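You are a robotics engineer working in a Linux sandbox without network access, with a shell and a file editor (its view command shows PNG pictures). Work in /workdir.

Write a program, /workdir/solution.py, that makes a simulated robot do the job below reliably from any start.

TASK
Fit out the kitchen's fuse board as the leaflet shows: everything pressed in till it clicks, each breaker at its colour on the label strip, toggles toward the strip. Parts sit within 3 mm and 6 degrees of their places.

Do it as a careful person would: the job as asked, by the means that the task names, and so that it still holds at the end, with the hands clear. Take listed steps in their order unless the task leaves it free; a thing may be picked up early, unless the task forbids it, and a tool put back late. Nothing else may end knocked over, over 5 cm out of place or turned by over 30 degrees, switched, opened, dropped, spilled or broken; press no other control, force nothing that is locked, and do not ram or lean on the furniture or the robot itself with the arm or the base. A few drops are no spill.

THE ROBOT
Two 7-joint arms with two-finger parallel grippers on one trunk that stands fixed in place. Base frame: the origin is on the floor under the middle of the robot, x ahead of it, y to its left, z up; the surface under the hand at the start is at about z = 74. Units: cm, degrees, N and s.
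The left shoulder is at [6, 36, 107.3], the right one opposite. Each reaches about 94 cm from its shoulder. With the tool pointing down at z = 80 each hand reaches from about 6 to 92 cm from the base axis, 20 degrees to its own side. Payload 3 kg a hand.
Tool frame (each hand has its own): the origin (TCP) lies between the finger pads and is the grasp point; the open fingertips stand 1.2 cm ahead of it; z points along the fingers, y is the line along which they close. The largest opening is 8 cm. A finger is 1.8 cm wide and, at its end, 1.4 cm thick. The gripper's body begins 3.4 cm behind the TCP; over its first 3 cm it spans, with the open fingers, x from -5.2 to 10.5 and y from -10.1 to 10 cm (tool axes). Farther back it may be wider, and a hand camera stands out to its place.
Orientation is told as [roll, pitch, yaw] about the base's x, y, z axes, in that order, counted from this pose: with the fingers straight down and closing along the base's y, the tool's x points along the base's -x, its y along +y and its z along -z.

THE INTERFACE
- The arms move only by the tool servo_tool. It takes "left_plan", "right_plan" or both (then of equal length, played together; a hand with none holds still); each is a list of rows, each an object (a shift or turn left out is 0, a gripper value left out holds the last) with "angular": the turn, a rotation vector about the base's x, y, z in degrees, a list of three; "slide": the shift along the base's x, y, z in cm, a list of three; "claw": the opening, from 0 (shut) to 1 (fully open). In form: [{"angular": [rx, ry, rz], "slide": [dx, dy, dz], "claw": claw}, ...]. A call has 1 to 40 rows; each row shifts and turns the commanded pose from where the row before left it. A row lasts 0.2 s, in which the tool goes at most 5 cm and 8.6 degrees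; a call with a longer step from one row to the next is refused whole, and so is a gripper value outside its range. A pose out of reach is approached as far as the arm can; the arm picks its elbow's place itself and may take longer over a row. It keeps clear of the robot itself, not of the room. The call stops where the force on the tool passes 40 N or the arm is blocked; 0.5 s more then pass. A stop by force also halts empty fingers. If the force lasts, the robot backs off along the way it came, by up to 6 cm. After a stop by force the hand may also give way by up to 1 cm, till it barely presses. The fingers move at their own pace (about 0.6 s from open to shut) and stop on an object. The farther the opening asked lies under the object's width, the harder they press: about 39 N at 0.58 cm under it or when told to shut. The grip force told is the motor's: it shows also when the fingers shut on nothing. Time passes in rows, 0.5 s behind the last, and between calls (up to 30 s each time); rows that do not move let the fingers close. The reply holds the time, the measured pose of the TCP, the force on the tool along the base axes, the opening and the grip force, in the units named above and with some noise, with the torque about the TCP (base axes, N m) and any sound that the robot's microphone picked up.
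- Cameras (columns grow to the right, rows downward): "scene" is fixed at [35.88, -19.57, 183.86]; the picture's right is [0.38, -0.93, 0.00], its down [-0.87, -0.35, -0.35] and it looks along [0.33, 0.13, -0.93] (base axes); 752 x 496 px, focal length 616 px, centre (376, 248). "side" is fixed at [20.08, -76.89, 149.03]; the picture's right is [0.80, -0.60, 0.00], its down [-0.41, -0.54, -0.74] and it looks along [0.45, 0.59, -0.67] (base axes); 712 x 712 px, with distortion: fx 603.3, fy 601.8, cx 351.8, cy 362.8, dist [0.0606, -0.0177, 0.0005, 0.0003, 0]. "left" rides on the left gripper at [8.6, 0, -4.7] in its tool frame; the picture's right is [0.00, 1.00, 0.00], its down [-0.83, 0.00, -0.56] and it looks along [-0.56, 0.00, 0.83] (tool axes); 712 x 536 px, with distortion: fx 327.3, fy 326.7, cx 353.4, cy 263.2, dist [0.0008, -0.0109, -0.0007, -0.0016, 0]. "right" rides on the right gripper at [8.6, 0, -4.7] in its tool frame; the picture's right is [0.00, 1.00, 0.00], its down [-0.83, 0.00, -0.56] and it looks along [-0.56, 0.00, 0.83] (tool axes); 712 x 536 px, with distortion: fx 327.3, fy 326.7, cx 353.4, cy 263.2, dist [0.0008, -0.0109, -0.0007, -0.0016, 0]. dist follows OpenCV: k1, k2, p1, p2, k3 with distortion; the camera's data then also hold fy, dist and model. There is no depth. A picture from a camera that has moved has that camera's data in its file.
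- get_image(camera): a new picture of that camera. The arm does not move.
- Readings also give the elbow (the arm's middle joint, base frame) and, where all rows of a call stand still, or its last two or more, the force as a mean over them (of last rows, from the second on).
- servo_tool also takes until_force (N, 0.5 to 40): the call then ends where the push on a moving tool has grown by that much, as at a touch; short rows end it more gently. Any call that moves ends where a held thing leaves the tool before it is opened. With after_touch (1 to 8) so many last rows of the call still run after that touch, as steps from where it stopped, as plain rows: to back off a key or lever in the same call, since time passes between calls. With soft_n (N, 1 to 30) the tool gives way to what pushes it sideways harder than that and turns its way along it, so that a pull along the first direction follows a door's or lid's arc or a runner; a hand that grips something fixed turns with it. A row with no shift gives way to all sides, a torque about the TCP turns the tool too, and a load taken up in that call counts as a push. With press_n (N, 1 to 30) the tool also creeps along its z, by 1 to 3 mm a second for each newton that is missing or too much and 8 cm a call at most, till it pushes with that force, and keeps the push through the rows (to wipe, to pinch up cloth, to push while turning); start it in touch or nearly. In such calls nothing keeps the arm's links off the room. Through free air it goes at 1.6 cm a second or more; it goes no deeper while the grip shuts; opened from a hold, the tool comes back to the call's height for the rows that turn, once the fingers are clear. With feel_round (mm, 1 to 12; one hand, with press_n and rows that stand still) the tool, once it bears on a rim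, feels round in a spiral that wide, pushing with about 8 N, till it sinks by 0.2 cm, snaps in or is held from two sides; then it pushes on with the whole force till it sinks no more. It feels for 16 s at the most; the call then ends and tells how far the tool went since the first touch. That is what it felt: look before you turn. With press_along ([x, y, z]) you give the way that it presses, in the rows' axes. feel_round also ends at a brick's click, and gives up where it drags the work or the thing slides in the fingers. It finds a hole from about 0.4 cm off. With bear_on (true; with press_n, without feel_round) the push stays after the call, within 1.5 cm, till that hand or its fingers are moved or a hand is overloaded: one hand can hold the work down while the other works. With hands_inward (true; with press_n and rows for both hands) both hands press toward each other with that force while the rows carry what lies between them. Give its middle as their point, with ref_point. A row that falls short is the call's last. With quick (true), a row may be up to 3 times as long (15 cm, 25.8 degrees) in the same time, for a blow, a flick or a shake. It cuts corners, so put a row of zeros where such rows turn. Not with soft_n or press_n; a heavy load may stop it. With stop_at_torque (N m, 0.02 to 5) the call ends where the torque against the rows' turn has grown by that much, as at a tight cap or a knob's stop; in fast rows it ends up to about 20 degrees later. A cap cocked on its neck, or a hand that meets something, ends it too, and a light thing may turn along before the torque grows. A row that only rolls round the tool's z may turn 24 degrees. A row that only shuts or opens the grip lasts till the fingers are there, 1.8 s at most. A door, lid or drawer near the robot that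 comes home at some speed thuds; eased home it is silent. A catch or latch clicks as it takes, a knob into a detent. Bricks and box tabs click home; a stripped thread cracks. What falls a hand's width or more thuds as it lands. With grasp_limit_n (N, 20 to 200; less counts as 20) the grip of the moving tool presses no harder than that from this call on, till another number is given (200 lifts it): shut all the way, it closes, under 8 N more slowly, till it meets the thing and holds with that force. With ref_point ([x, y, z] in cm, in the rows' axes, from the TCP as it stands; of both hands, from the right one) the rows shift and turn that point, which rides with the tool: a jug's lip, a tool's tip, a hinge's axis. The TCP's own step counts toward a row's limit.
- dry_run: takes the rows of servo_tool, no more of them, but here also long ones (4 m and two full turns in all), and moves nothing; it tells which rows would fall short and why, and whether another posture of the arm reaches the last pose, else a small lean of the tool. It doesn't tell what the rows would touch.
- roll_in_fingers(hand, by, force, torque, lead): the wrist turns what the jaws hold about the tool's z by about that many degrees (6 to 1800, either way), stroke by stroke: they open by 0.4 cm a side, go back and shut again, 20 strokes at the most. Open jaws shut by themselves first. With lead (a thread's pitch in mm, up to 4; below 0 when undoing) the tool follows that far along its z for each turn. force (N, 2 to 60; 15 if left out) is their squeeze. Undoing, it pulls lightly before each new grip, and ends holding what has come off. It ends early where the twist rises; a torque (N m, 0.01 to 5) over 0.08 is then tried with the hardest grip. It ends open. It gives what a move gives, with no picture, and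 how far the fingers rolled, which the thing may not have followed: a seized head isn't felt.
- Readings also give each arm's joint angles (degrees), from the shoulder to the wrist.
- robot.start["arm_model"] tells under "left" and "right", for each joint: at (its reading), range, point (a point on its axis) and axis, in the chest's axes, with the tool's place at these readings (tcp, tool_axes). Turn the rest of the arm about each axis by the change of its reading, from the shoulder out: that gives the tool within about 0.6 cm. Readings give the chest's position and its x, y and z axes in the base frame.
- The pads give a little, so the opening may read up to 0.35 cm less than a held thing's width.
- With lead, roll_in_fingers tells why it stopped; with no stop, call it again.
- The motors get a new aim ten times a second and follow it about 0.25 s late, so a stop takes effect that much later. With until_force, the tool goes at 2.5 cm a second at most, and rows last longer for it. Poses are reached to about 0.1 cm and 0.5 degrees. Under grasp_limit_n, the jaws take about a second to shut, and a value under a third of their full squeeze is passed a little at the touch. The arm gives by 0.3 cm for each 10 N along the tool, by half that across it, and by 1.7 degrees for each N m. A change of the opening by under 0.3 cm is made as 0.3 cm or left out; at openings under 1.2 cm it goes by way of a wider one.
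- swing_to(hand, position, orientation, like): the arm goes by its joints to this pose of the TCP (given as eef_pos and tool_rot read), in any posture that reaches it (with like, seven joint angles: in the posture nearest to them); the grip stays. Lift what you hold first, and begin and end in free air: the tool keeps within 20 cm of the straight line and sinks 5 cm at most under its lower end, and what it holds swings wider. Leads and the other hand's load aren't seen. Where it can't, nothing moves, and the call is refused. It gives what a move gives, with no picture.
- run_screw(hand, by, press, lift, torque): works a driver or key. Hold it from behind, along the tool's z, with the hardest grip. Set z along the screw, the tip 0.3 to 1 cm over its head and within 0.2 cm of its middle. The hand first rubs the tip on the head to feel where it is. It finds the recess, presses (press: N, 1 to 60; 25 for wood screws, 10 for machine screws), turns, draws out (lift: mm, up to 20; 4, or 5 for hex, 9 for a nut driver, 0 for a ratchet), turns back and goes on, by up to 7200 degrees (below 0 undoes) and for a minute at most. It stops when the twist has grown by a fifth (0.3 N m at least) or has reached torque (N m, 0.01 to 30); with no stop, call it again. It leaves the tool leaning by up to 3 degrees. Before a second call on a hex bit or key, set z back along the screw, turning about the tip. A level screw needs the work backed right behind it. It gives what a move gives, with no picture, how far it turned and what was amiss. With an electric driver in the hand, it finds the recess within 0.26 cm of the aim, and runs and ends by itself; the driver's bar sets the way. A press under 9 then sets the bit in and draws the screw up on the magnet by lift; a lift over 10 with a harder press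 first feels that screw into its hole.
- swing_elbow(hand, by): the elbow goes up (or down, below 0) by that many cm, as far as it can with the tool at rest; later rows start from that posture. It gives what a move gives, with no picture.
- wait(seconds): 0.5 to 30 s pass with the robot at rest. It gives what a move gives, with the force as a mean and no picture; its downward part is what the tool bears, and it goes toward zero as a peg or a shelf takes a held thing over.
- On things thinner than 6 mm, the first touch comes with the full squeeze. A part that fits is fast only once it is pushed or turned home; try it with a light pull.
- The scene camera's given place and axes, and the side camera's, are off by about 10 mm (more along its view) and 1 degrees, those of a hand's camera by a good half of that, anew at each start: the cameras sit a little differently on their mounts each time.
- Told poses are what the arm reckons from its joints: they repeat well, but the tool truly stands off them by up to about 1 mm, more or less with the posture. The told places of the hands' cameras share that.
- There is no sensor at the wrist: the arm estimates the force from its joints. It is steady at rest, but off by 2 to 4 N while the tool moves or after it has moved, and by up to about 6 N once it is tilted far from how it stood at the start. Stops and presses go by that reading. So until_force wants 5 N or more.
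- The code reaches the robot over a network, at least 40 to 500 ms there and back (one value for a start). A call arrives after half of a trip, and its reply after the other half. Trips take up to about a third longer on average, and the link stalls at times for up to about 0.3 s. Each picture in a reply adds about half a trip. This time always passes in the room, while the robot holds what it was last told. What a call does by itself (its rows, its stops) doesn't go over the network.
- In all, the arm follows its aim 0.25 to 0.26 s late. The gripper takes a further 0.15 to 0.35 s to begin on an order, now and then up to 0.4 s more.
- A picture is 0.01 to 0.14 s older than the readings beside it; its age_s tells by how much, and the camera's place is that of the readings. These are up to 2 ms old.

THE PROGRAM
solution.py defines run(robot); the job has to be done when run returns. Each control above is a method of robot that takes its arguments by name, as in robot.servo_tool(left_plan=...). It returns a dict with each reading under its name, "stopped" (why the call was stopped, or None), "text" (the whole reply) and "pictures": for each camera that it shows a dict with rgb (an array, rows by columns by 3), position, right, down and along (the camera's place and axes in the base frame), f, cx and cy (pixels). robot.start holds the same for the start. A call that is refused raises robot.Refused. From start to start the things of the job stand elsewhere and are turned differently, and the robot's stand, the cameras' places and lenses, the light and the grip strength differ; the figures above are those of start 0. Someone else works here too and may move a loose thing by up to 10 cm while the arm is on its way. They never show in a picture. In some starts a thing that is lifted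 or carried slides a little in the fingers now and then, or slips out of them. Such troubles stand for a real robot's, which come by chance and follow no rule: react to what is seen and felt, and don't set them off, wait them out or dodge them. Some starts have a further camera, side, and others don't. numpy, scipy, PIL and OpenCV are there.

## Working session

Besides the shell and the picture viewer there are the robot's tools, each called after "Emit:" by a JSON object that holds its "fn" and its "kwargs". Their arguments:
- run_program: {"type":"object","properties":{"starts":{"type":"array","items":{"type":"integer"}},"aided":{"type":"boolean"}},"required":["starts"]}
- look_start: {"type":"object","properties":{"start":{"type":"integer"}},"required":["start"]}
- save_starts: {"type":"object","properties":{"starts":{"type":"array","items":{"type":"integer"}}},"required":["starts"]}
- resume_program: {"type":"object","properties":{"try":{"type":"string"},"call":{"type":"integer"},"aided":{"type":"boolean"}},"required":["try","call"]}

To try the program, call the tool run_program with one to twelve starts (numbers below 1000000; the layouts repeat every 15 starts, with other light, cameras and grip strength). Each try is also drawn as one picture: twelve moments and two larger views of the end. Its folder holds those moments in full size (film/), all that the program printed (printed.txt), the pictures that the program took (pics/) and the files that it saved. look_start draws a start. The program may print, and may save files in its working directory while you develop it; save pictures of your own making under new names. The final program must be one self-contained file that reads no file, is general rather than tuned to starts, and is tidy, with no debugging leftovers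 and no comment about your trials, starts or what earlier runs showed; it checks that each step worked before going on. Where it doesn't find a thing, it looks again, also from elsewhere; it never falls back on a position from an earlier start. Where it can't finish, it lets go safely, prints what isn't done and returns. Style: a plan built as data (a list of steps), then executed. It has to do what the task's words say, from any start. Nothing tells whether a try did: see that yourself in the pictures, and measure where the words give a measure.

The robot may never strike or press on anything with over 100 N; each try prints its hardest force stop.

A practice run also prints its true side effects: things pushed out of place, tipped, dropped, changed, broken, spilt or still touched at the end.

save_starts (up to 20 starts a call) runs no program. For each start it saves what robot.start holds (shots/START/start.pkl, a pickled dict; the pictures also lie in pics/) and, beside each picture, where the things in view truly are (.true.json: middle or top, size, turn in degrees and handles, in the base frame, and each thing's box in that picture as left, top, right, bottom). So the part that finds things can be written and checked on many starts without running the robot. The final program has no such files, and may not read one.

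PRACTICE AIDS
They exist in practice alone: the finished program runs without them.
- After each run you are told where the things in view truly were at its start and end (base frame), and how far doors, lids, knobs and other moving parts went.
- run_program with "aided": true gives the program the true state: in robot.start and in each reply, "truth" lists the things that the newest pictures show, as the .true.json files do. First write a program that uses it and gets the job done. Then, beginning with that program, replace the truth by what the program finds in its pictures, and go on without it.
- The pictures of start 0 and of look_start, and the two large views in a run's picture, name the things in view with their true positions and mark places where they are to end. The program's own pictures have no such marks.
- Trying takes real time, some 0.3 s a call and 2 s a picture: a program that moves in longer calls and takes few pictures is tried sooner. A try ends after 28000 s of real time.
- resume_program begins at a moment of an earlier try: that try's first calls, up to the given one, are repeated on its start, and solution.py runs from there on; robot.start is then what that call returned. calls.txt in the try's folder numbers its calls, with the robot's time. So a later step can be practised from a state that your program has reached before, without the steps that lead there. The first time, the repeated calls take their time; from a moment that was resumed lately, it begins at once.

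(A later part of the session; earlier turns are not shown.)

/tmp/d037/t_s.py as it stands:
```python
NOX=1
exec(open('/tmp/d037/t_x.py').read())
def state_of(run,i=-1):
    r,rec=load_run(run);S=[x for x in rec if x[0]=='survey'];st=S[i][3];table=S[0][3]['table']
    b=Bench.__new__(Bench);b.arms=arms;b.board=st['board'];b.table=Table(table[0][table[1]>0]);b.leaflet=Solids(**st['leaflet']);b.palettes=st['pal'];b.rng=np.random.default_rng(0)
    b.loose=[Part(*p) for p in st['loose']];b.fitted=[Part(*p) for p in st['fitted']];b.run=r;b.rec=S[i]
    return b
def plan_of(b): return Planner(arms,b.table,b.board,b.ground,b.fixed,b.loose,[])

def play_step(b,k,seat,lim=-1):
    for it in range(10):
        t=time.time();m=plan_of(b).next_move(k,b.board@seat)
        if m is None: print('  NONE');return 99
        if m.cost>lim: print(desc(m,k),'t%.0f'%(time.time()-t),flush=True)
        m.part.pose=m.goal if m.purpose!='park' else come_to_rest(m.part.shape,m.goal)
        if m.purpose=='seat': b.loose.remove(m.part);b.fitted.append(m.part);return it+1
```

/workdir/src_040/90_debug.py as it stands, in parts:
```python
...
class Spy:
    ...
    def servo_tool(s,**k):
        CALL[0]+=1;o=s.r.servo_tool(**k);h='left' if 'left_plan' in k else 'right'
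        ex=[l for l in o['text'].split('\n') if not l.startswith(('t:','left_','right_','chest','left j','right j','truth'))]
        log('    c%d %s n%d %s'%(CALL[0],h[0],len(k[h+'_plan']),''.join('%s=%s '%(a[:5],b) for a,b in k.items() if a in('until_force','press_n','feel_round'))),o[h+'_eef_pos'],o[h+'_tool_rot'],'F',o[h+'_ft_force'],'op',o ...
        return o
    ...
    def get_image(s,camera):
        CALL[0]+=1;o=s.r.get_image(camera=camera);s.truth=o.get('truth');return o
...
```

```bash
cd /workdir; cat src/50_arm.py; cat src/90_debug.py; cat build.sh
```

```text
# -------------------------------------------------------------------- arms

DOWN = np.diag([-1.0, 1.0, -1.0, 1.0])
FULL_OPENING = 8.0
FULL_STRETCH = 71.8  # from the shoulder to the middle of the wrist
RESTING_JOINTS = [-38, -17, 0, 143, 0, 54, -38]
CAMERA_IN_TOOL = np.array([8.6, 0, -4.7])
GAZE_IN_TOOL = np.array([-0.44, 0, 0.9])
FOREARM = Solids.of([(-4, 12, -5.5, 13, -5.2, 5.2)])  # its end at the wrist, which stands out to the inner side
ELBOW_DRIFTS = (-20, 20)


class Trouble(Exception):
    """A step did not go as it should."""


def tool_at(position, heading=0.0, lean=(0, 0, 0)):
    """The tool pointing down, turned to a heading and then leant by a level rotation vector."""
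    return frame(position, lean) @ frame(turn=np.multiply.outer(heading, UP)) @ DOWN


def tilt_of(tools):
    return np.degrees(np.arccos(np.clip(-tools[..., 2, 2], -1, 1)))


class Arm:
    """What one arm can reach, and its moves."""

    def __init__(self, robot, side):
        self.robot, self.side, self.state = robot, side, robot.start
        self.shoulder = np.add(robot.start["chest position"], robot.start["arm_model"][side]["point"][0])
        self.outward = np.sign(self.shoulder[1])
        self.rest = tool_at(self.shoulder + (34, 27 * self.outward, -4))
        self.clicked = False

    def reading(self, name):
        return self.state[f"{self.side}_{name}"]

    @property
    def pose(self):
        turn = Rotation.from_euler("xyz", self.reading("tool_rot"), degrees=True).as_rotvec(degrees=True)
        return frame(self.reading("eef_pos"), turn) @ DOWN

    def wrist(self, tools, forearm=None):
        """The wrist's middle as seen from the shoulder, and the axis that it bends about."""
        along = tools[..., :3, 2]
        flange = tools[..., :3, 3] - 20.7 * along - self.shoulder
        hinge = unit(np.cross(along, flange if forearm is None else forearm))
        return flange - 8.8 * np.cross(hinge, along), hinge

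    def stretch(self, tools):
        return np.linalg.norm(self.wrist(tools)[0], axis=-1)

    def forearm(self, tools):
        """The forearm's end at each of a row of tool poses, once for each side that the elbow may drift to."""
        line, stretch = unit(self.wrist(tools)[0])[:, None], self.stretch(tools)[:, None, None]
        dip = np.radians(12) + np.arccos(np.minimum((stretch ** 2 + 476) / (78.6 * stretch), 1))
        aside, drifts = unit(np.cross(UP, line)), np.radians(ELBOW_DRIFTS)[:, None]
        downward = np.cross(aside, line) * np.cos(drifts) + aside * np.sin(drifts)
        wrist, hinge = self.wrist(tools[:, None], line * np.cos(dip) + downward * np.sin(dip))
        across = unit(np.cross(hinge, wrist))
        poses = frame(self.shoulder + wrist)
        poses[..., :3, :3] = np.stack([np.cross(hinge, across), self.outward * hinge, across], -1)
        return FOREARM.at(poses)

    def solids(self, tools, opening, closing_to):
        """The hand at each of a row of tool poses, with some room round its body, and then the forearms."""
        hands = hand_at(tools, opening, closing_to)
        return hands.grown(np.tile(0.2 * (FINGER_SIDES == 0), len(tools))[:, None]) + self.forearm(tools)

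    def aimed_at(self, target, heading, height, tilt=0):
        """The tool's pose, as far as it is in reach, that aims the camera at a point from this much higher."""
        tool = tool_at((0, 0, 0), heading) @ frame(turn=(0, tilt, 0))
        gaze = tool[:3, :3] @ GAZE_IN_TOOL
        tool[:3, 3] = target + gaze * height / gaze[2] - tool[:3, :3] @ CAMERA_IN_TOOL
        return self.drawn_in(tool, 70)

    def bearing(self, tools):
        """The tools' lean, their heading on the turn that the last joint allows, and that joint's twist."""
        along, place = tools[..., :3, 2], tools[..., :3, 3] - self.shoulder
        lean = unit(np.cross(along, UP)) * tilt_of(tools)[..., None]
        level = frame(turn=-lean) @ tools @ DOWN
        heading = np.degrees(np.arctan2(level[..., 1, 0], level[..., 0, 0]))
        azimuth = np.degrees(np.arctan2(place[..., 1], place[..., 0]))
        twist = (self.outward * (azimuth - heading) + 135) % 360 - 180
        return lean, azimuth - self.outward * (twist + 45), twist

    def strain(self, tools):
        """How awkward each tool pose is for this arm; inf if out of its reach."""
        tilt, stretch, twist = tilt_of(tools), self.stretch(tools), self.bearing(tools)[2]
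        strain = (tilt / 30) ** 2 + np.exp(1.4 * np.minimum(stretch - 70.3, 2)) + (twist / 150) ** 8
        strain += (np.maximum(50 - stretch, 0) * tilt / 150) ** 2
        return np.where((tilt < 62) & (stretch < FULL_STRETCH) & (abs(twist) < 158), strain, np.inf)

    def drawn_in(self, tools, stretch):
        """The tool poses, shifted toward the shoulder where they would stretch the arm farther than this."""
        for _ in range(6):
            excess = np.maximum(self.stretch(tools) - stretch, 0)[..., None]
            tools = frame(excess * unit((self.shoulder - tools[..., :3, 3]) * (1, 1, 0))) @ tools
        return tools

    def path(self, *waypoints):
        """Poses about a row apart through the waypoints, turning the way that the wrist can."""
        poses = [waypoints[0][None]]
        for ends in map(np.array, zip(waypoints, waypoints[1:])):
            lean, heading, _ = self.bearing(ends)
            start, end = np.c_[ends[:, :3, 3], heading, lean]
            count = max(np.linalg.norm((end - start)[:3]) / 3.5, np.linalg.norm((end - start)[3:]) / 7)
            steps = np.linspace(start, end, int(count) + 2)[1:]
            tools = tool_at(steps[:, :3], steps[:, 3], steps[:, 4:])
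            poses.append(self.drawn_in(tools, max(70.5, *self.stretch(ends))))
        return np.concatenate(poses)

    def can_follow(self, *waypoints):
        """Asks the robot whether the tool can go on from where it is through the waypoints."""
        poses = self.path(self.pose, *waypoints)
        poses = poses[np.linspace(0, len(poses) - 1, min(len(poses), 40)).round().astype(int)]
        rows = [{"slide": (b[:3, 3] - a[:3, 3]).tolist(), "angular": turn_between(a, b).tolist()}
                for a, b in zip(poses, poses[1:])]
        try:
            return "fall short" not in self.robot.dry_run(**{f"{self.side}_plan": rows})["text"]
        except self.robot.Refused:
            return False

    def play(self, rows, **options):
        """Runs the rows; returns why they were stopped, or None."""
        for first in range(0, len(rows), 40):
            try:
                self.state = self.robot.servo_tool(**{f"{self.side}_plan": rows[first:first + 40]}, **options)
            except self.robot.Refused as refusal:
                raise Trouble(f"a move was refused ({refusal})") from refusal
            if "snap" in self.state["text"]:
                self.clicked = True
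            elif "left the tool" in (self.state["stopped"] or ""):
                raise Trouble("the part left the fingers")
            if self.state["stopped"]:
                break
        return self.state["stopped"]

    def follow(self, poses, stride=4.5, **options):
        rows = []
        for a, b in zip(poses, poses[1:]):
            slide, turn = b[:3, 3] - a[:3, 3], turn_between(a, b)
            count = int(max(np.linalg.norm(slide) / stride, np.linalg.norm(turn) / 8)) + 1
            rows += [{"slide": (slide / count).tolist(), "angular": (turn / count).tolist()}] * count
        return self.play(rows + [{}], **options)

    def go(self, *waypoints, within=0.4, **options):
        """Moves through the waypoints, and on till the tool is this near the last."""
        for remaining in (waypoints, waypoints[-1:], waypoints[-1:]):
            if self.follow(self.path(self.pose, *remaining), **options):
                raise Trouble("the hand met something on its way")
            miss = np.linalg.norm(self.pose[:3, 3] - waypoints[-1][:3, 3])
            miss = max(miss, np.linalg.norm(turn_between(self.pose, waypoints[-1])) / 6)
            if miss < within:
                return
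        if miss > within + 0.3:
            raise Trouble("the arm did not get there")

    def raise_elbow(self):
        """Takes back the sideways drift of the elbow that long moves leave."""
        if abs(self.reading("joint angles")[2]) > 15:
            with suppress(self.robot.Refused):
                self.state = self.robot.swing_elbow(hand=self.side, by=20)

    def retire(self):
        """Goes out of the way, and into a plain posture."""
        if np.linalg.norm(self.pose[:3, 3] - self.rest[:3, 3]) > 2:
            self.go(raised(self.pose, max(TABLE_Z + 22 - self.pose[2, 3], 0)), self.rest, within=2)
        if abs(self.reading("joint angles")[2]) > 35:
            with suppress(self.robot.Refused):
                self.state = self.robot.swing_to(hand=self.side, position=self.rest[:3, 3].tolist(),
                                                 orientation=[0, 0, 0], like=RESTING_JOINTS)

    def lower(self, tool, stride=0.25):
        """Goes slowly down toward a pose till it touches something; returns whether it did."""
        return bool(self.follow(np.array([self.pose, tool]), stride, until_force=6))

    def lift(self):
        """Rises clear in one row, which also takes back the give of a press."""
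        self.play([{"slide": [0, 0, 4.5]}, {}])

    def feel(self):
        """Feels round, bearing lightly on a rim, till the held part sinks."""
        self.play([{}] * 3, press_n=8, press_along=[0, 0, -1], feel_round=3)

    def press(self):
        """Presses straight down with a firm grip, yielding sideways, and then harder if nothing has clicked."""
        self.open(0)
        self.play([{}] * 10, press_n=30, press_along=[0, 0, -1], soft_n=3)
        if not self.clicked:
            self.play([{"slide": [0, 0, -0.2]}] * 4 + [{}])

    def drag(self, shift):
        """Bears lightly on what is under the fingertips and draws it along."""
        count = int(np.linalg.norm(shift) / 0.3) + 1
        self.play([{}] * 3 + [{"slide": (shift / count).tolist()}] * count + [{}], press_n=8, press_along=[0, 0, -1])

    def open(self, opening):
        """Sets the fingers this far apart; 0 grips."""
        self.play([{"claw": min(opening / FULL_OPENING, 1.0)}, {}, {}])

    @property
    def holding(self):
        return self.reading("finger_force") > 10 and self.reading("opening") > 0.4

# ---- development logging only (not part of the final program)
import pickle, time, traceback
LOG=open('log.txt','w');REC=[];NPIC=[0];CALL=[0]
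np.set_printoptions(precision=2,suppress=True,linewidth=250)
def log(*a): print(*a,file=LOG,flush=True)
def P6(T): return '%s/%s'%(T[:3,3].round(2),np.degrees(Rotation.from_matrix(T[:3,:3]).as_rotvec()).round(1))
def wrap(cls,name,after,before=None):
    f=getattr(cls,name)
    def g(*a,**k):
        t=time.time();b=before(*a,**k) if before else None
        try: r=f(*a,**k)
        except Trouble as e:
            log('  !%s: %s'%(name,e));raise
        after(r,b,time.time()-t,*a,**k);return r
    setattr(cls,name,g)
class Spy:
    def __init__(s,robot): s.r=robot;s.start=robot.start;s.Refused=robot.Refused;s.pics=[]
    def servo_tool(s,**k):
        CALL[0]+=1;o=s.r.servo_tool(**k);h='left' if 'left_plan' in k else 'right'
        ex=[l for l in o['text'].split('\n') if not l.startswith(('t:','left_','right_','chest','left j','right j','truth'))]
        log('    c%d %s n%d %s'%(CALL[0],h[0],len(k[h+'_plan']),''.join('%s=%s '%(a[:5],b) for a,b in k.items() if a in('until_force','press_n','feel_round'))),o[h+'_eef_pos'],o[h+'_tool_rot'],'F',o[h+'_ft_force'],'op',o[h+'_opening'],o[h+'_finger_force'],'t',o['t'],[e[:90] for e in ex] or '')
        return o
    def dry_run(s,**k):
        CALL[0]+=1;o=s.r.dry_run(**k)
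        if 'fall short' in o['text']: log('    dry',o['text'][:260])
        return o
    def get_image(s,camera):
        CALL[0]+=1;o=s.r.get_image(camera=camera);s.truth=o.get('truth');return o
    def swing_elbow(s,**k):
        CALL[0]+=1;o=s.r.swing_elbow(**k);log('    c%d elbow'%CALL[0],k['hand'],o[k['hand']+'_joint angles'],o['stopped']);return o
    def swing_to(s,**k):
        CALL[0]+=1;o=s.r.swing_to(**k);log('    c%d swing'%CALL[0],k['hand'],o[k['hand']+'_joint angles'],o['stopped']);return o
    def __getattr__(s,n): return getattr(s.r,n)
def slim(v): return dict(call=v.call,camera=v.camera,pic=v.pic,own=vars(v.own),pose=v.pose,truth=v.truth)
_vi=View.__init__
def vi(s,camera,picture,own=NOTHING):
    _vi(s,camera,picture,own);s.call=CALL[0];s.pic={k:x for k,x in picture.items() if k!='rgb'};s.truth=getattr(SPY[0],'truth',None)
View.__init__=vi
def state(b): return dict(board=b.board,leaflet=vars(b.leaflet),table=(b.table.grid,b.table.margin(b.table.grid)+.01) if not any(r[0]=='survey' for r in REC) else None,pal=b.palettes,loose=[(p.kind,p.pose.copy()) for p in b.loose],fitted=[(p.kind,p.pose) for p in b.fitted])
LAST=[None];SPY=[None]
wrap(Bench,'look',lambda r,b,t,*a:LAST.__setitem__(0,r))
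wrap(Bench,'find_board',lambda r,b,t,s:log('board',P6(s.board),s.mounts,'t%.0f'%t))
def fp(r,b,t,s,views,kinds,untouched):
    REC.append(('survey',[slim(v) for v in views],kinds,state(s)))
    log('parts t%.0f missing'%t,r,' '.join('%s(%.1f,%.1f,%.0f q%.2f%s)'%(p.kind.split()[0][:3]+p.kind[-3],*p.centre[:2],yaw_of(p.pose),p.quality,'' if p.standing else ' z%.1f up%s'%(p.centre[2],p.pose[2,:3].round(2))) for p in s.loose))
wrap(Bench,'find_parts',fp)
CU=[None];wrap(Bench,'close_ups',lambda r,b,t,*a:CU.__setitem__(0,r))
def ins(r,b,t,s,g,ev=()):
    REC.append(('inspect',[slim(v) for v in CU[0]],g.kind,g.pose,r and r.pose,state(s)))
    c=(r or g).centre;T=[x for v in CU[0] for x in v.truth or [] if np.linalg.norm(x['centre']-c)<3]
    log('  INSPECT',g.kind,g.centre,'q%.2f'%g.quality,len(CU[0]),'->',r and '%s up%s q%.2f'%(r.centre,r.pose[2,:3],r.quality),[(x['name'],x['centre'],x.get('tilt')) for x in T[:1]])
wrap(Bench,'inspect',ins)
wrap(Fitter,'drag',lambda *a:None)
def ch(m,b,t,s,step):
    f=lambda T:'tilt%.0f head%.0f st%.1f'%(np.linalg.norm(m.arm.bearing(T)[0]),m.arm.bearing(T)[1],m.arm.stretch(T))
    log('MOVE c%d for %s %s: %s %s %s w%.1f/%.1f %s -> %s %s cost %.1f t%.1f'%(CALL[0],step.kind,step.place,m.arm.side,m.part.kind,m.part.centre,m.width,m.opening,f(m.part.pose@m.approach),'SEAT' if m.purpose=='seat' else m.purpose+str(m.goal[:2,3])+' up%.0f'%np.degrees(np.arccos(min(1,m.goal[2,2]))),f(m.goal@m.grip),m.cost,t))
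wrap(Fitter,'choose',ch)
_cp=Bench.check_place
def cp(s,arm,part):
    p0=part.pose.copy();st=state(s)
    r=_cp(s,arm,part)
    REC.append(('place',slim(LAST[0]),part.kind,p0,part.pose.copy(),st));log('  place',P6(np.linalg.inv(p0)@part.pose),'share %.2f'%SH[-1],r);return r
Bench.check_place=cp
SH=[0];_fo=fit_outline
def fit_outline(*a,**k):
    r=_fo(*a,**k);SH.append(r[1]);del SH[:-60];return r
def hb(s,arm,view,part,grip): SH.clear();REC.append(['hold',slim(view),part.kind,arm.pose,grip,None,state(s)])
def ha(r,b,t,s,arm,view,part,grip):
    REC[-1][5]=r;log('  hold',P6(grip@np.linalg.inv(r)),'share %.2f of %d'%(max(SH),len(SH)))
wrap(Bench,'check_hold',ha,hb)
def cs(r,b,t,s,view,seat,bl): REC.append(('seat',view.call,seat,r));log('  seat',(r-seat)[:3,3],turn_between(seat,r),'share %.2f'%SH[-1])
wrap(Bench,'check_seat',cs)
CUR=[None]
wrap(Fitter,'press_home',lambda *a:None,lambda s,m:CUR.__setitem__(0,m))
wrap(Fitter,'take',lambda *a:None);wrap(Fitter,'reach',lambda *a:None);wrap(Fitter,'set_down',lambda *a:None)
def off(a): 
    m=CUR[0];T=a.pose@np.linalg.inv(m.grip);return P6(np.linalg.inv(m.goal)@T)
wrap(Arm,'press',lambda r,b,t,a,*x,**k:log('  PRESS',CUR[0].part.kind,'touch',b,'end',off(a),'click',a.clicked),lambda a,*x,**k:off(a))
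wrap(Arm,'feel',lambda r,b,t,a,*x,**k:log('  FEEL',CUR[0].part.kind,'touch',b,'end',off(a)),lambda a,*x,**k:off(a))
_run=run
def run(robot):
    SPY[0]=Spy(robot);t=time.time()
    try: _run(SPY[0])
    except Exception: log(traceback.format_exc());print(traceback.format_exc()[-600:])
    finally: pickle.dump(REC,open('rec.pk','wb'));print('real %.0f s, %d calls, %d MB'%(time.time()-t,CALL[0],__import__('resource').getrusage(0).ru_maxrss/1024))
#!/bin/bash
cd /workdir
python3 - "$1" <<'P'
import sys,glob,ast
fs=sorted(glob.glob('src/[0-8]*.py' if sys.argv[1]=='final' else 'src/[0-9]*.py'))
s='\n\n\n'.join(open(f).read().strip('\n') for f in fs)+'\n'
ast.parse(s);open('solution.py','w').write(s);print(s.count('\n'),'lines',sys.argv[1] or 'dev')
P
```

```bash
cd /workdir; ls runs/040_start1214 | head; cat runs/040_start1214/printed.txt; sed -n 140,160p runs/040_start1214/calls.txt | cut -c1-400; cat dev/mkresume.py; cat dev/t_carry.py; cat dev/t_s.py; cat /tmp/L
```

```text
calls.txt
film
film.png
pics
printed.txt
solution.py
left rib: the hand met something on its way down to the green bar; looking again.
left rib: the hand met something on its way down to the green bar; looking again.
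left rib: the hand met something on its way down to the green bar; looking again.
left rib: the hand met something on its way down to the green bar; looking again.
left rib: the hand met something on its way down to the green bar; looking again.
left rib: the hand met something on its way down to the green bar; looking again.
middle rib: the part left the fingers; looking again.
label 2 of the strip: the part left the fingers; looking again.
label 8 of the strip: no black module was found; looking again.
label 8 of the strip: no black module was found; looking again.
label 8 of the strip: no black module was found; looking again.
Stopped: no black module was found. Not fitted: black module at label 8 of the strip; purple module at label 9 of the strip; purple module at label 10 of the strip; orange module at label 11 of the strip; green module at label 12 of the strip; white module at label 13 of the strip.
140 286.4 s servo_tool
141 288.2 s servo_tool
142 289.7 s servo_tool
143 290.8 s servo_tool
144 292.2 s dry_run
145 293.7 s servo_tool
146 300.1 s servo_tool
147 300.2 s get_image
148 301.2 s servo_tool
149 306.1 s servo_tool
150 307.2 s servo_tool
151 308.8 s servo_tool
152 309.9 s servo_tool
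153 314.7 s servo_tool
154 315.5 s swing_elbow
155 315.6 s get_image
156 319.2 s servo_tool
157 319.3 s get_image
158 322.9 s servo_tool
159 322.9 s get_image
160 325.7 s servo_tool
"""usage: mkresume.py <run> <survey index> : dev build that goes on from a survey with the recorded state"""
import sys,pickle,base64,subprocess,re,glob
run,idx=sys.argv[1],int(sys.argv[2]);r=glob.glob('/workdir/runs/%s'%run)[0]
S=[x for x in pickle.load(open(r+'/rec.pk','rb')) if x[0]=='survey']
st=dict(S[idx][3]);t=S[0][3]['table'];st['table']=t[0][t[1]>0];st['kinds']=S[idx][2];st['all']=S[0][2]
st['loose']=S[idx-1][3]['loose'] if len(sys.argv)>3 else st['loose']
st['mounts']=re.search(r"\{.*\}",next(l for l in open(r+'/log.txt') if l.startswith('board')))[0]
st['arm_model']=pickle.load(open('/workdir/shots/0/start.pkl','rb'))['arm_model']
subprocess.run('./build.sh',cwd='/workdir')
open('/workdir/solution.py','a').write('''
import base64
ST=pickle.loads(base64.b64decode(%r))
def _run(robot):
    robot.start={'arm_model':ST['arm_model'],**robot.start}
    b=Bench(robot);b.board=ST['board'];b.table=Table(ST['table']);b.leaflet=Solids(**ST['leaflet']);b.palettes=ST['pal'];b.mounts=eval(ST['mounts'],{'array':np.array})
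    b.fitted=[Part(*p) for p in ST['fitted']];b.loose=[p for p in (Part(*p) for p in ST['loose']) if p.standing]
    plan=make_plan([(k.split()[0],y) for k,y in zip(ST['all'][6:],(12.6,9,6.3,4.5,2.7,.9,-.9,-3.6,-6.3,-8.1,-9.9,-11.7,-13.5))])[len(b.fitted):]
    b.survey([s.kind for s in plan]);Fitter(b).carry_out(plan[0],[s.kind for s in plan]);print('step done');b.make_room_for(None)
'''%base64.b64encode(pickle.dumps(st)))
exec(open('/workdir/dev/t_s.py').read())
Arm.pose=property(lambda s:s.at);Arm.raise_elbow=lambda s:None
def go(s,*w,**k): s.way=np.array(w)
Arm.go=go
def old(b,m,tool):
    arm=m.arm;ob=b.things(m.part)+TABLE
    for h in np.arange(tool[2,3]+3,110,.7):
        p=arm.path(raised(arm.pose,max(h-arm.pose[2,3],0)),raised(tool,h-tool[2,3]))
        if (hand_at(p,8.,0)+arm.forearm(p)+m.part.shape.solids.grown(.6).at(p@np.linalg.inv(m.grip))).gaps(ob,1).min()>=1: return p
def risk(b,m,w):
    P=(np.r_[[m.arm.pose],w]@np.linalg.inv(m.grip))[:,:3,3];L=np.linalg.norm(np.diff(P,axis=0),axis=1);return b.hazard(m,w)-.01*L.sum(),L.sum()
V='-v' in sys.argv
for run in [a for a in sys.argv[1:] if a!='-v']:
    b=state_of(run,0);tot=np.zeros(5);t0=time.time();tc=0;parks=[]
    for k,seat in steps():
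        for it in range(10):
            m=plan_of(b).next_move(k,b.board@seat)
            if m is None: print('NONE',k);break
            if m.purpose in('seat','park'):
                m.arm.at=m.part.pose@m.approach;t=time.time();b.carry(m,m.goal@m.grip);tc=max(tc,time.time()-t);w=m.arm.way
                o=old(b,m,m.goal@m.grip);r=np.r_[risk(b,m,o),risk(b,m,w),1];tot+=r
                P=(w@np.linalg.inv(m.grip))[:,:3,3]
                if V: print(desc(m,k),'risk %.1f>%.1f'%(r[0],r[2]),'z',' '.join('%.0f/%.0f'%(x,z-74) for x,_,z in P[::2]))
                if m.purpose=='park': parks.append('%s(%.0f,%.0f)'%(m.part.sort[0],*m.goal[:2,3]))
            m.part.pose=m.goal if m.purpose!='park' or Part(m.part.kind,m.goal).level else come_to_rest(m.part.shape,m.goal)
            if m.purpose=='seat': b.loose.remove(m.part);b.fitted.append(m.part);break
    print(run,'moves %d risk %.1f>%.1f length %.0f>%.0f'%tuple(tot[[4,0,2,1,3]]),'t%.0f carry%.1f'%(time.time()-t0,tc),' '.join(parks),flush=True)
NOX=1
exec(open('/workdir/dev/t_x.py').read())
def state_of(run,i=-1):
    r,rec=load_run(run);S=[x for x in rec if x[0]=='survey'];st=S[i][3];table=S[0][3]['table']
    b=Bench.__new__(Bench);b.arms=arms;b.board=st['board'];b.table=Table(table[0][table[1]>0]);b.leaflet=Solids(**st['leaflet']);b.palettes=st['pal'];b.rng=np.random.default_rng(0)
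    b.loose=[Part(*p) for p in st['loose']];b.fitted=[Part(*p) for p in st['fitted']];b.run=r;b.rec=S[i]
    return b
def plan_of(b): return Planner(arms,b.table,b.board,b.ground,b.fixed,b.loose,[])

def play_step(b,k,seat,lim=-1):
    for it in range(10):
        t=time.time();m=plan_of(b).next_move(k,b.board@seat)
        if m is None: print('  NONE');return 99
        if m.cost>lim: print(desc(m,k),'t%.0f'%(time.time()-t),flush=True)
        m.part.pose=m.goal if m.purpose!='park' else come_to_rest(m.part.shape,m.goal)
        if m.purpose=='seat': b.loose.remove(m.part);b.fitted.append(m.part);return it+1
029_start105 034_start106 034_start107 034_start108 034_start1204 034_start110 037_start111 037_start112 028_start98 037_start114 037_start115 037_start116 029_start102 029_start103 029_start104
```

```bash
cd /workdir; cat src/10_geometry.py src/20_shapes.py
```

```text
"""Fits out a fuse board with grommets, bars and breakers, each pressed in till it clicks.

The cameras find the board, read its label strip and find the parts. The leaflet's steps are then listed
as data and carried out one by one. Lengths are in cm and angles in degrees, in the robot's base frame.
"""
import itertools
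from contextlib import suppress
from dataclasses import dataclass, replace

import cv2
import numpy as np
from scipy import ndimage
from scipy.spatial.transform import Rotation

# ---------------------------------------------------------------- geometry

TABLE_Z = 74.0
UP = np.array([0.0, 0.0, 1.0])
CORNERS = np.array(list(itertools.product((-1.0, 1.0), repeat=3)))
BOX_EDGES = [(a, b) for a, b in itertools.combinations(CORNERS, 2) if (a != b).sum() == 1]


def frame(shift=(0, 0, 0), turn=(0, 0, 0)):
    """A 4x4 pose (or a stack of them) from a shift and a rotation vector in degrees."""
    shift, turn = np.broadcast_arrays(np.asarray(shift, float), np.asarray(turn, float))
    pose = np.tile(np.eye(4), shift.shape[:-1] + (1, 1))
    pose[..., :3, :3] = Rotation.from_rotvec(np.radians(turn).reshape(-1, 3)).as_matrix().reshape(turn.shape + (3,))
    pose[..., :3, 3] = shift
    return pose


def flat(x, y, yaw=0.0, z=TABLE_Z):
    return frame((x, y, z), (0, 0, yaw))


def apply(pose, points):
    return np.asarray(points, float) @ pose[:3, :3].T + pose[:3, 3]


def nudged(pose, change, pivot=None):
    """The pose shifted by change[:3] and turned by change[3:] about a point, in base axes."""
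    pivot = pose[:3, 3] if pivot is None else pivot
    change = np.asarray(change, float)
    return frame(pivot + change[..., :3], change[..., 3:]) @ frame(-pivot) @ pose


def raised(pose, height):
    return frame(height * UP) @ pose


def turn_between(start, end):
    return np.degrees(Rotation.from_matrix(end[:3, :3] @ start[:3, :3].T).as_rotvec())


def yaw_of(pose):
    return np.degrees(np.arctan2(pose[1, 0] - pose[0, 1], pose[0, 0] + pose[1, 1]))


def unit(vectors):
    return vectors / np.maximum(np.linalg.norm(vectors, axis=-1, keepdims=True), 1e-9)


@dataclass
class Solids:
    """Oriented boxes; one marked round is the cylinder inside its box."""
    mid: np.ndarray
    axes: np.ndarray
    half: np.ndarray
    round: np.ndarray

    @staticmethod
    def of(spans, round_ones=False):
        """From rows of (x0, x1, y0, y1, z0, z1)."""
        spans = np.array(spans, float).reshape(-1, 3, 2)
        return Solids(spans.mean(2), np.tile(np.eye(3), (len(spans), 1, 1)),
                      abs(spans[..., 1] - spans[..., 0]) / 2, np.full(len(spans), round_ones))

    def __add__(self, other):
        return Solids(*(np.concatenate(pair) for pair in zip(vars(self).values(), vars(other).values())))

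    def __len__(self):
        return len(self.mid)

    def __getitem__(self, which):
        return Solids(*(values[which] for values in vars(self).values()))

    def at(self, poses):
        """The solids at a pose, or a copy of them at each of a stack of poses."""
        poses = poses.reshape(-1, 1, 4, 4)
        turns = poses[..., :3, :3]
        mid = (turns @ self.mid[..., None])[..., 0] + poses[..., :3, 3]
        return Solids(mid.reshape(-1, 3), (turns @ self.axes).reshape(-1, 3, 3),
                      np.tile(self.half, (len(poses), 1)), np.tile(self.round, len(poses)))

    def grown(self, margin):
        return Solids(self.mid, self.axes, np.maximum(self.half + margin, 1e-3), self.round)

    def corners(self):
        return (self.mid[:, None] + (CORNERS * self.half[:, None]) @ self.axes.transpose(0, 2, 1)).reshape(-1, 3)

    def contains(self, points):
        local = (points[None] - self.mid[:, None]) @ self.axes / self.half[:, None]
        outside_round = self.round[:, None] & (np.hypot(local[..., 0], local[..., 1]) > 1)
        return ((abs(local) < 1).all(2) & ~outside_round).any(0)

    def entry(self, origin, rays):
        """For each solid and ray, the multiple of the ray at which it enters (inf if it misses)."""
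        start = (origin - self.mid)[:, None] @ self.axes
        along = rays @ self.axes + 1e-9
        middle, spread = -start / along, self.half[:, None] / abs(along)
        near, far = (middle - spread).max(2), (middle + spread).min(2)
        for i in np.flatnonzero(self.round):
            p, d = start[i, 0, :2], along[i, :, :2]
            a, b = (d * d).sum(1), d @ p
            root = np.sqrt(np.maximum(b * b - a * (p @ p - self.half[i, 0] ** 2), 0))
            near[i], far[i] = np.maximum(near[i], (-b - root) / a), np.minimum(far[i], (root - b) / a)
        return np.where((near < far) & (far > 0), near, np.inf)

    def hides(self, origin, points):
        return (self.entry(origin, points - origin) < 1).any(0)

    def gaps(self, other, enough):
        """Each box's clearance from the other boxes by separating axes (below 0: overlap), at most `enough`."""
        if len(self) > 2000:
            return np.concatenate([self[first:first + 2000].gaps(other, enough) for first in range(0, len(self), 2000)])
        extent = [(abs(s.axes) * s.half[:, None]).sum(2) for s in (self, other)]
        offset = other.mid[None] - self.mid[:, None]
        i, j = np.nonzero((abs(offset) < extent[0][:, None] + extent[1][None] + enough).all(2))
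        a, b = self.axes[i].transpose(0, 2, 1), other.axes[j].transpose(0, 2, 1)
        lines = unit(np.concatenate([a, b, np.cross(a[:, :, None], b[:, None]).reshape(-1, 9, 3)], 1))
        reach = sum((abs(lines @ s.axes[k]) * s.half[k][:, None]).sum(2) for s, k in ((self, i), (other, j)))
        apart = abs((lines * offset[i, j][:, None]).sum(2)) - reach
        gaps = np.full(len(self), float(enough))
        np.minimum.at(gaps, i, np.where(abs(lines).sum(2) > 0.5, apart, -np.inf).max(1))
        return gaps


NOTHING = Solids.of([])

# ------------------------------------------------------------------ shapes
# Every shape has x toward the back of the board, y to the left and z up, as it is when fitted.

MATERIALS = ("wood", "grey", "black", "red", "orange", "green", "blue", "purple", "brass")
WOOD = MATERIALS.index("wood")
PITCH = 1.8
RAIL_X, RIB_X, HOLE_X, STRIP_X = -3.5, 3.6, 8.2, -8.65
ROW_YS = (10, 0, -10)  # of the holes and of the ribs, from left to right
FLOOR, RAIL_TOP, RIM = 1.55, 2.3, 4.0
NOTCH_X, NOTCH_Z = 1.8, 0.42  # the corner of the notch that a module has underneath for the rail


def line(start, end, facing=(0, 0, 0), also_facing=(0, 0, 0), count=None):
    """Outline samples, as rows of point, tangent and two directions that the eye must lie toward."""
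    start, end = np.array(start, float), np.array(end, float)
    count = count or round(np.clip(np.linalg.norm(end - start) / 0.2, 2, 10))
    points = start + (end - start) * (np.arange(count)[:, None] + 0.5) / count
    return np.stack(np.broadcast_arrays(points, unit(end - start), facing, also_facing), 1)


def circle(centre, radius, outward=0, upward=0, count=32):
    angle = np.arange(count) * 2 * np.pi / count
    out = np.c_[np.cos(angle), np.sin(angle), np.zeros(count)]
    return np.stack(np.broadcast_arrays(np.add(centre, radius * out), np.cross(UP, out), outward * out, upward * UP), 1)


def flanks(radius, bottom, top):
    """The upright lines that bound a cylinder, for each side that it can be seen from."""
    out = circle(0, 1, count=24)[:, 0]
    return [line(radius * unit(a + b) + bottom * UP, radius * unit(a + b) + top * UP, side * a, -side * b, 4)
            for a, b in zip(out, np.roll(out, 1, 0)) for side in (1, -1)]


def creases_of(mid, half, is_round):
    """Sparse samples of a solid's edges, as rows of point, tangent and the normals of the faces that meet there."""
    if is_round:
        return [circle(mid + side * half * UP, half[0], 1, side, 16) for side in (1, -1)]
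    return [line(mid + a * half, mid + b * half, *np.diag(a)[a == b], count=round(half[a != b][0] * 2 + 0.1) or 1)
            for a, b in BOX_EDGES]


def skin_of(mid, half, is_round, spacing):
    """Surface samples, as rows of point and of normal times area."""
    rows = []
    for axis, side in itertools.product([2] if is_round else range(3), (-1, 1)):
        counts = np.maximum(1, np.round(2 * half / spacing)).astype(int)
        counts[axis] = 1
        grid = (2 * np.indices(counts).reshape(3, -1).T + 1) / counts - 1
        grid[:, axis] = side
        area = 4 * half.prod() / half[axis] / len(grid)
        rows += [(mid + g * half, side * area * np.eye(3)[axis])
                 for g in grid if not is_round or np.hypot(*g[:2]) < 1]
    if is_round:
        count = round(2 * np.pi * half[0] / spacing)
        rows += [(point, out * 4 * np.pi * half[0] * half[2] / count)
                 for point, _, out, _ in circle(mid, half[0], 1, count=count)]
    return np.array(rows)


class Shape:
    """Solids with a material each. The thing is told by the first material, whose middle is its anchor."""

    def __init__(self, blocks, outline=None, marks=(), round_ones=False, spacing=0.75):
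        self.solids = Solids.of([block[1:] for block in blocks], round_ones)
        self.materials = np.array([MATERIALS.index(block[0]) for block in blocks])
        self.core, corners = self.solids.grown(-0.04), self.solids.corners()
        self.centre = (corners.min(0) + corners.max(0)) / 2
        each = list(zip(self.solids.mid, self.solids.half, self.solids.round))
        outline = outline or [line(mid + a * half, mid + b * half) for mid, half, _ in each for a, b in BOX_EDGES]
        edges = np.concatenate(outline)
        self.outline = np.concatenate([edges, *marks])
        creases = np.concatenate([crease for solid in each for crease in creases_of(*solid)])
        beside = 0.05 * (creases[:, 2] - creases[:, 3])
        buried = self.solids.contains(creases[:, 0] + beside) | self.solids.contains(creases[:, 0] - beside)
        self.creases = creases[~buried]
        skins = [skin_of(*solid, np.minimum(spacing, 1.5 * np.median(solid[1]))) for solid in each]
        skins = [s[~self.solids.contains(s[:, 0] + 0.05 * unit(s[:, 1]))] for s in skins]
        self.skin = np.concatenate(skins)
        self.hull = np.r_[self.skin[::2, 0], edges[::2, 0]]
        self.skin_materials = np.repeat(self.materials, [len(s) for s in skins])
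        self.anchor = self.skin[self.skin_materials == self.materials[0], 0].mean(0)
        self.skin[self.skin_materials == MATERIALS.index("brass"), 1] *= (0.3, 0.3, 0)  # its top looks much like wood


def module_shape(colour, units):
    side = units * PITCH / 2 - 0.05
    blocks = [("grey" if colour == "white" else colour, -2.23, 2.23, -side, side, 4.62, 6.6),
              ("grey", -4.07, 4.07, -side, side, NOTCH_Z, 4.62),
              ("grey", -4.07, -NOTCH_X, -side, side, 0, NOTCH_Z),
              ("grey", NOTCH_X, 4.07, -side, side, 0, NOTCH_Z)]
    if colour != "white":
        blocks.append(("grey" if units > 1 else "black", -1.48, -0.74, 0.25 - side, side - 0.25, 6.6, 7.27))
    shape = Shape(blocks)
    shape.outline[:, 0, 2] = shape.outline[:, 0, 2].clip(0.13)  # its feet are rounded
    return shape


def bar_shape(colour):
    screws = [circle((0, 0.9 * i, 2.72), 0.24, count=8) for i in range(-3, 4)]
    return Shape([(colour, -0.69, 0.69, -3.47, 3.47, 0, 1.87), ("brass", -0.37, 0.37, -3.26, 3.26, 1.87, 2.5)],
                 marks=screws, spacing=(0.35, 0.8, 0.6))


def grommet_shape():
    outline = [circle(1.65 * UP, 1.48, -side, side, 48) for side in (1, -1)]
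    outline += [circle(0.7 * UP, 1.47, side, side, 48) for side in (1, -1)]
    outline += [circle(0.08 * UP, 0.95, 1), circle(0.08 * UP, 0.95, -1, -1)]
    marks = [circle(1.76 * UP, 0.79, count=16), *flanks(1.48, 0.8, 1.55), *flanks(0.95, 0.1, 0.7)]
    return Shape([("black", -1.48, 1.48, -1.48, 1.48, 0.7, 1.65), ("black", -0.95, 0.95, -0.95, 0.95, 0, 0.7)],
                 outline, marks, round_ones=True, spacing=0.45)


def board_shape():
    blocks = [("grey", -11, 11, -17, 17, 1.16, FLOOR),
              ("grey", -11, -8.36, -17, 17, FLOOR, RIM + 0.1),
              ("grey", 10.75, 11, -17, 17, FLOOR, RIM),
              ("grey", RAIL_X - 1.75, RAIL_X + 1.75, -14.46, 14.46, FLOOR, RAIL_TOP)]
    outline = []
    for s in (-1, 1):
        blocks += [("grey", -11, 11, s * 16.75, s * 17, FLOOR, RIM),
                   ("grey", RAIL_X - 2.2, RAIL_X + 2.2, s * 14.46, s * 15.24, FLOOR, RIM + 0.05),
                   ("wood", -12.5, 12.5, s * 13, s * 16, 0, 1.16)]
        for height, facing in ((RIM, -s), (1.16, s)):
            outline += [line((s * 11, -17, height), (s * 11, 17, height), (facing, 0, 0), count=42),
                        line((-11, s * 17, height), (11, s * 17, height), (0, facing, 0), count=37)]
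        outline += [line((RAIL_X + s * 1.71, -14, RAIL_TOP), (RAIL_X + s * 1.71, 14, RAIL_TOP), (-s, 0, 0), count=35),
                    line((STRIP_X + s * 0.285, -14.4, RIM + 0.1), (STRIP_X + s * 0.285, 14.4, RIM + 0.1), count=32)]
    for y in ROW_YS:
        blocks.append(("grey", RIB_X - 0.2, RIB_X + 0.2, y - 2, y + 2, FLOOR, 2.15))
        outline.append(circle((HOLE_X, y, FLOOR), 1.0, 1))
        outline += [line((RIB_X - 0.15, end, 1.95), (RIB_X + 0.15, end, 1.95), count=3) for end in (y - 2.02, y + 2.02)]
    shape = Shape(blocks, outline, spacing=3.0)
    shape.outline[:, 0, 2] -= 0.06  # its edges are rounded
    shape.core.mid = shape.core.mid - 0.06 * UP
    return shape


def hand_at(tools, opening, closing_to=None):
    """The hand's solids at each tool pose. With closing_to, the fingers also fill their way to that opening."""
    hands = HAND.at(tools)
    closing_to = opening if closing_to is None else closing_to
    middle, travel = (np.broadcast_to(opening + sign * closing_to, tools.shape[:-2]).ravel() for sign in (1, -1))
    hands.mid += hands.axes[..., 1] * np.outer(middle / 4, FINGER_SIDES).reshape(-1, 1)
    hands.half[:, 1] += np.outer(travel / 4, abs(FINGER_SIDES)).ravel()
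    return hands


# In the tool frame: three pieces of each shut finger, then the body, its upper part, the camera and the wrist.
FINGER = ((0.9, 0, 1.4, -0.9, 1.2), (1.0, 0.8, 2.0, -2.1, -0.9), (1.05, 0.6, 2.7, -3.4, -2.1))
HAND = Solids.of([(-x, x, side * inner, side * outer, z0, z1) for x, inner, outer, z0, z1 in FINGER for side in (-1, 1)]
                 + [(-2.2, 2.2, -10.1, 10.1, -6.4, -3.4), (-2.6, 2.6, -10.3, 10.3, -10.5, -5.6),
                    (-5.2, 10.8, -1.7, 1.7, -10.5, -5.0), (-4.8, 4.8, -4.8, 4.8, -26, -9.5)])
FINGER_SIDES = np.sign(HAND.mid[:, 1])
MODULE_UNITS = {"red": 2, "black": 2, "purple": 1, "blue": 1, "orange": 1, "green": 1, "white": 1}
SHAPES = {f"{colour} module": module_shape(colour, units) for colour, units in MODULE_UNITS.items()}
SHAPES.update({f"{colour} bar": bar_shape(colour) for colour in ("green", "blue")})
SHAPES["grommet"] = grommet_shape()
BOARD = board_shape()
# What looks unlike the rest of the tray: its label strip, its end stops and its holes.
BOARD_MARKINGS = (Solids.of([(STRIP_X - 0.3, STRIP_X + 0.3, -15, 15, RIM, RIM + 0.1)]
                            + [(RAIL_X - 2.2, RAIL_X + 2.2, s * 14.46, s * 15.24, FLOOR, RIM) for s in (-1, 1)])
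                  + Solids.of([(HOLE_X - 1, HOLE_X + 1, y - 1, y + 1, 1.16, FLOOR) for y in ROW_YS], True)).grown(0.15)
LEAFLET = Shape([("grey", 0, 0.3, -21, 21, 0, 31.5)], spacing=2.0)
LEAFLET_FOOT = Solids.of([(0.5, 20, -21, 21, 0, 0.5)])
LEAFLET_LEAN = frame(turn=(0, 28, 0))
```

```bash
cd /workdir; cat > solution.py <<'E'
import numpy as np
from PIL import Image
def run(robot):
    s=robot.start
    print({k:v for k,v in s.items() if k.startswith('right')})
    for i in range(14):
        o=robot.servo_tool(right_plan=[{"slide":[0,0,-0.5]}]*2+[{}],until_force=6)
        print(o['right_eef_pos'],o['right_ft_force'],o['right_ft_torque'],o['right_joint angles'],o['right_elbow'],o['stopped'])
        if o['stopped']: print(o['text']);break
    for c in ('scene','side','right'):
        try: robot.get_image(camera=c)
        except Exception as e: print(e)
E
```

```text
(no output)
```

Emit:
{"fn": "resume_program", "kwargs": {"try": "040_start1214", "call": 148}}

```text
start 1214: the program ran to its end; ended at 313 s after 13 calls; force stops 0; side effects: none; picture: runs/041_start1214/film.png
truly, at the start (base frame, cm): cable grommet middle [77.6, 29.3, 74.8], turned -119.0 degrees; cable grommet middle [72.6, -54.3, 74.8], turned -91.0 degrees; cable grommet middle [77.4, -60.2, 74.8], turned -69.0 degrees; green earth bar middle [93.6, -36.8, 75.2], turned -106.0 degrees; blue neutral bar middle [84.5, 5.3, 75.2], turned -74.0 degrees; blue neutral bar middle [80.8, 18.3, 75.2], turned -97.0 degrees; red main switch middle [72.4, 6.8, 77.6], turned -84.0 degrees; black trip switch middle [60.0, 2.2, 77.6], turned -82.0 degrees; purple breaker middle [59.2, -47.7, 77.6], turned -95.0 degrees; blue breaker middle [61.7, 8.2, 77.6], turned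 -107.0 degrees; orange breaker middle [75.8, -45.8, 77.6], turned -80.0 degrees; green breaker middle [73.6, 19.9, 77.6], turned -78.0 degrees; white blank middle [65.8, 26.2, 77.3], turned -102.0 degrees; black trip switch middle [76.6, -38.6, 77.6], turned -95.0 degrees; purple breaker middle [61.7, 15.4, 77.6], turned -81.0 degrees; purple breaker middle [64.6, -53.2, 77.6], turned -99.0 degrees
truly, at the end (base frame, cm): cable grommet middle [83.2, -27.0, 75.7], turned -89.0 degrees; cable grommet middle [83.2, -17.0, 75.7], turned -131.0 degrees; cable grommet middle [83.2, -7.0, 75.7], turned -126.0 degrees; green earth bar middle [93.6, -36.8, 75.2], turned -106.0 degrees; blue neutral bar middle [84.5, 5.3, 75.2], turned -74.0 degrees; blue neutral bar middle [80.8, 18.3, 75.2], turned -97.0 degrees; red main switch middle [72.4, 6.8, 77.6], turned -84.0 degrees; black trip switch middle [60.0, 2.2, 77.6], turned -82.0 degrees; purple breaker middle [59.2, -47.7, 77.6], turned -95.0 degrees; blue breaker middle [61.7, 8.2, 77.6], turned -107.0 degrees; orange breaker middle [79.0, -57.0, 77.6], turned 180.0 degrees; green breaker middle [73.6, 19.9, 77.6], turned -78.0 degrees; white blank middle [65.8, 26.2, 77.3], turned -102.0 degrees; purple breaker middle [61.7, 15.4, 77.6], turned -81.0 degrees; purple breaker middle [64.6, -53.2, 77.6], turned -99.0 degrees; orange breaker middle [71.9, 12.6, 77.6], turned -97.0 degrees
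s': [-13.3, 64.6, 14.5, 66.2, -46.4, 6.8, -147.2], 'right_elbow': [37.6, -41.31, 113.59], "right joints allow a turn about the tool's z of": [340.0, -70.0]}
[92.57, -36.91, 85.43] [-1.1, 2.9, 1.3] [-0.21, 0.01, -0.16] [-12.9, 65.9, 14.0, 65.2, -46.5, 6.3, -146.9] [37.69, -41.2, 112.91] None
[92.52, -36.89, 84.41] [-0.5, 2.3, 1.5] [-0.16, 0.06, -0.17] [-12.5, 67.1, 13.4, 64.3, -46.7, 5.8, -146.6] [37.9, -41.11, 112.2] None
[92.54, -36.92, 83.5] [-1.0, 2.5, 1.0] [-0.19, -0.15, -0.1] [-12.2, 68.4, 13.1, 63.3, -46.7, 5.4, -146.4] [38.02, -41.01, 111.49] None
[92.48, -36.94, 82.47] [-1.2, 2.4, 1.0] [-0.13, -0.09, -0.08] [-12.0, 69.8, 12.7, 62.1, -46.8, 5.0, -146.3] [38.1, -40.9, 110.71] None
[92.52, -36.97, 81.45] [-1.1, 3.2, 0.7] [-0.25, -0.12, -0.18] [-11.7, 71.3, 12.4, 60.8, -46.7, 4.7, -146.3] [38.19, -40.92, 109.8] None
[92.5, -36.9, 80.46] [-1.4, 3.2, 1.8] [-0.2, -0.09, -0.17] [-11.3, 72.8, 12.0, 59.5, -46.7, 4.4, -146.1] [38.31, -40.71, 108.91] None
[92.45, -36.89, 79.5] [-1.9, 2.1, 1.9] [-0.19, 0.06, -0.02] [-11.1, 74.2, 11.8, 58.2, -46.7, 4.2, -146.2] [38.29, -40.59, 108.09] None
[92.53, -36.89, 78.45] [-1.6, 2.0, 1.6] [-0.23, 0.02, -0.11] [-10.9, 76.1, 11.8, 56.3, -46.5, 4.2, -146.6] [38.3, -40.51, 107.0] None
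[92.5, -36.88, 77.46] [-1.3, 3.0, 1.0] [-0.34, -0.08, -0.11] [-10.7, 77.8, 11.8, 54.7, -46.4, 4.1, -146.9] [38.3, -40.4, 106.1] None
[92.55, -36.92, 77.06] [-1.5, 2.9, 1.3] [-0.25, -0.05, -0.15] [-10.8, 78.7, 12.1, 53.7, -46.2, 4.3, -147.4] [38.3, -40.38, 105.6] stopped in row 3 (right hand): the arm was blocked; the commanded pose is now the measured one
t: 312.7
left_eef_pos: [39.99, 63.0, 103.29]
left_tool_rot: [0.2, -0.2, 0.2]
left_ft_force: [2.7, 0.6, -1.0]
left_ft_torque: [0.01, 0.43, 0.03]
left_opening: 4.58
left_finger_force: 0.2
left_joint angles: [-36.9, -17.0, -1.5, 143.1, -0.6, 53.6, -37.8]
left_elbow: [4.81, 35.39, 139.92]
right_eef_pos: [92.55, -36.92, 77.06]
right_tool_rot: [-0.2, 45.3, 178.9]
right_ft_force: [-1.5, 2.9, 1.3]
right_ft_torque: [-0.25, -0.05, -0.15]
right_opening: 8.0
right_finger_force: 0.1
right_joint angles: [-10.8, 78.7, 12.1, 53.7, -46.2, 4.3, -147.4]
right_elbow: [38.3, -40.38, 105.6]
right joints allow a turn about the tool's z of: [340.0, -70.0]
the right forearm leant on something, up to 19 N
chest position: [0.01, 0.01, 107.3]
chest axes: [[1.0, 0.0, 0.0], [0.0, 1.0, -0.0001], [0.0, 0.0001, 1.0]]
stops so far: 1
stopped in row 3 (right hand): the arm was blocked; the commanded pose is now the measured one
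```

```bash
cd /workdir; cp dev/final_040.py solution.py
```

```text
(no output)
```

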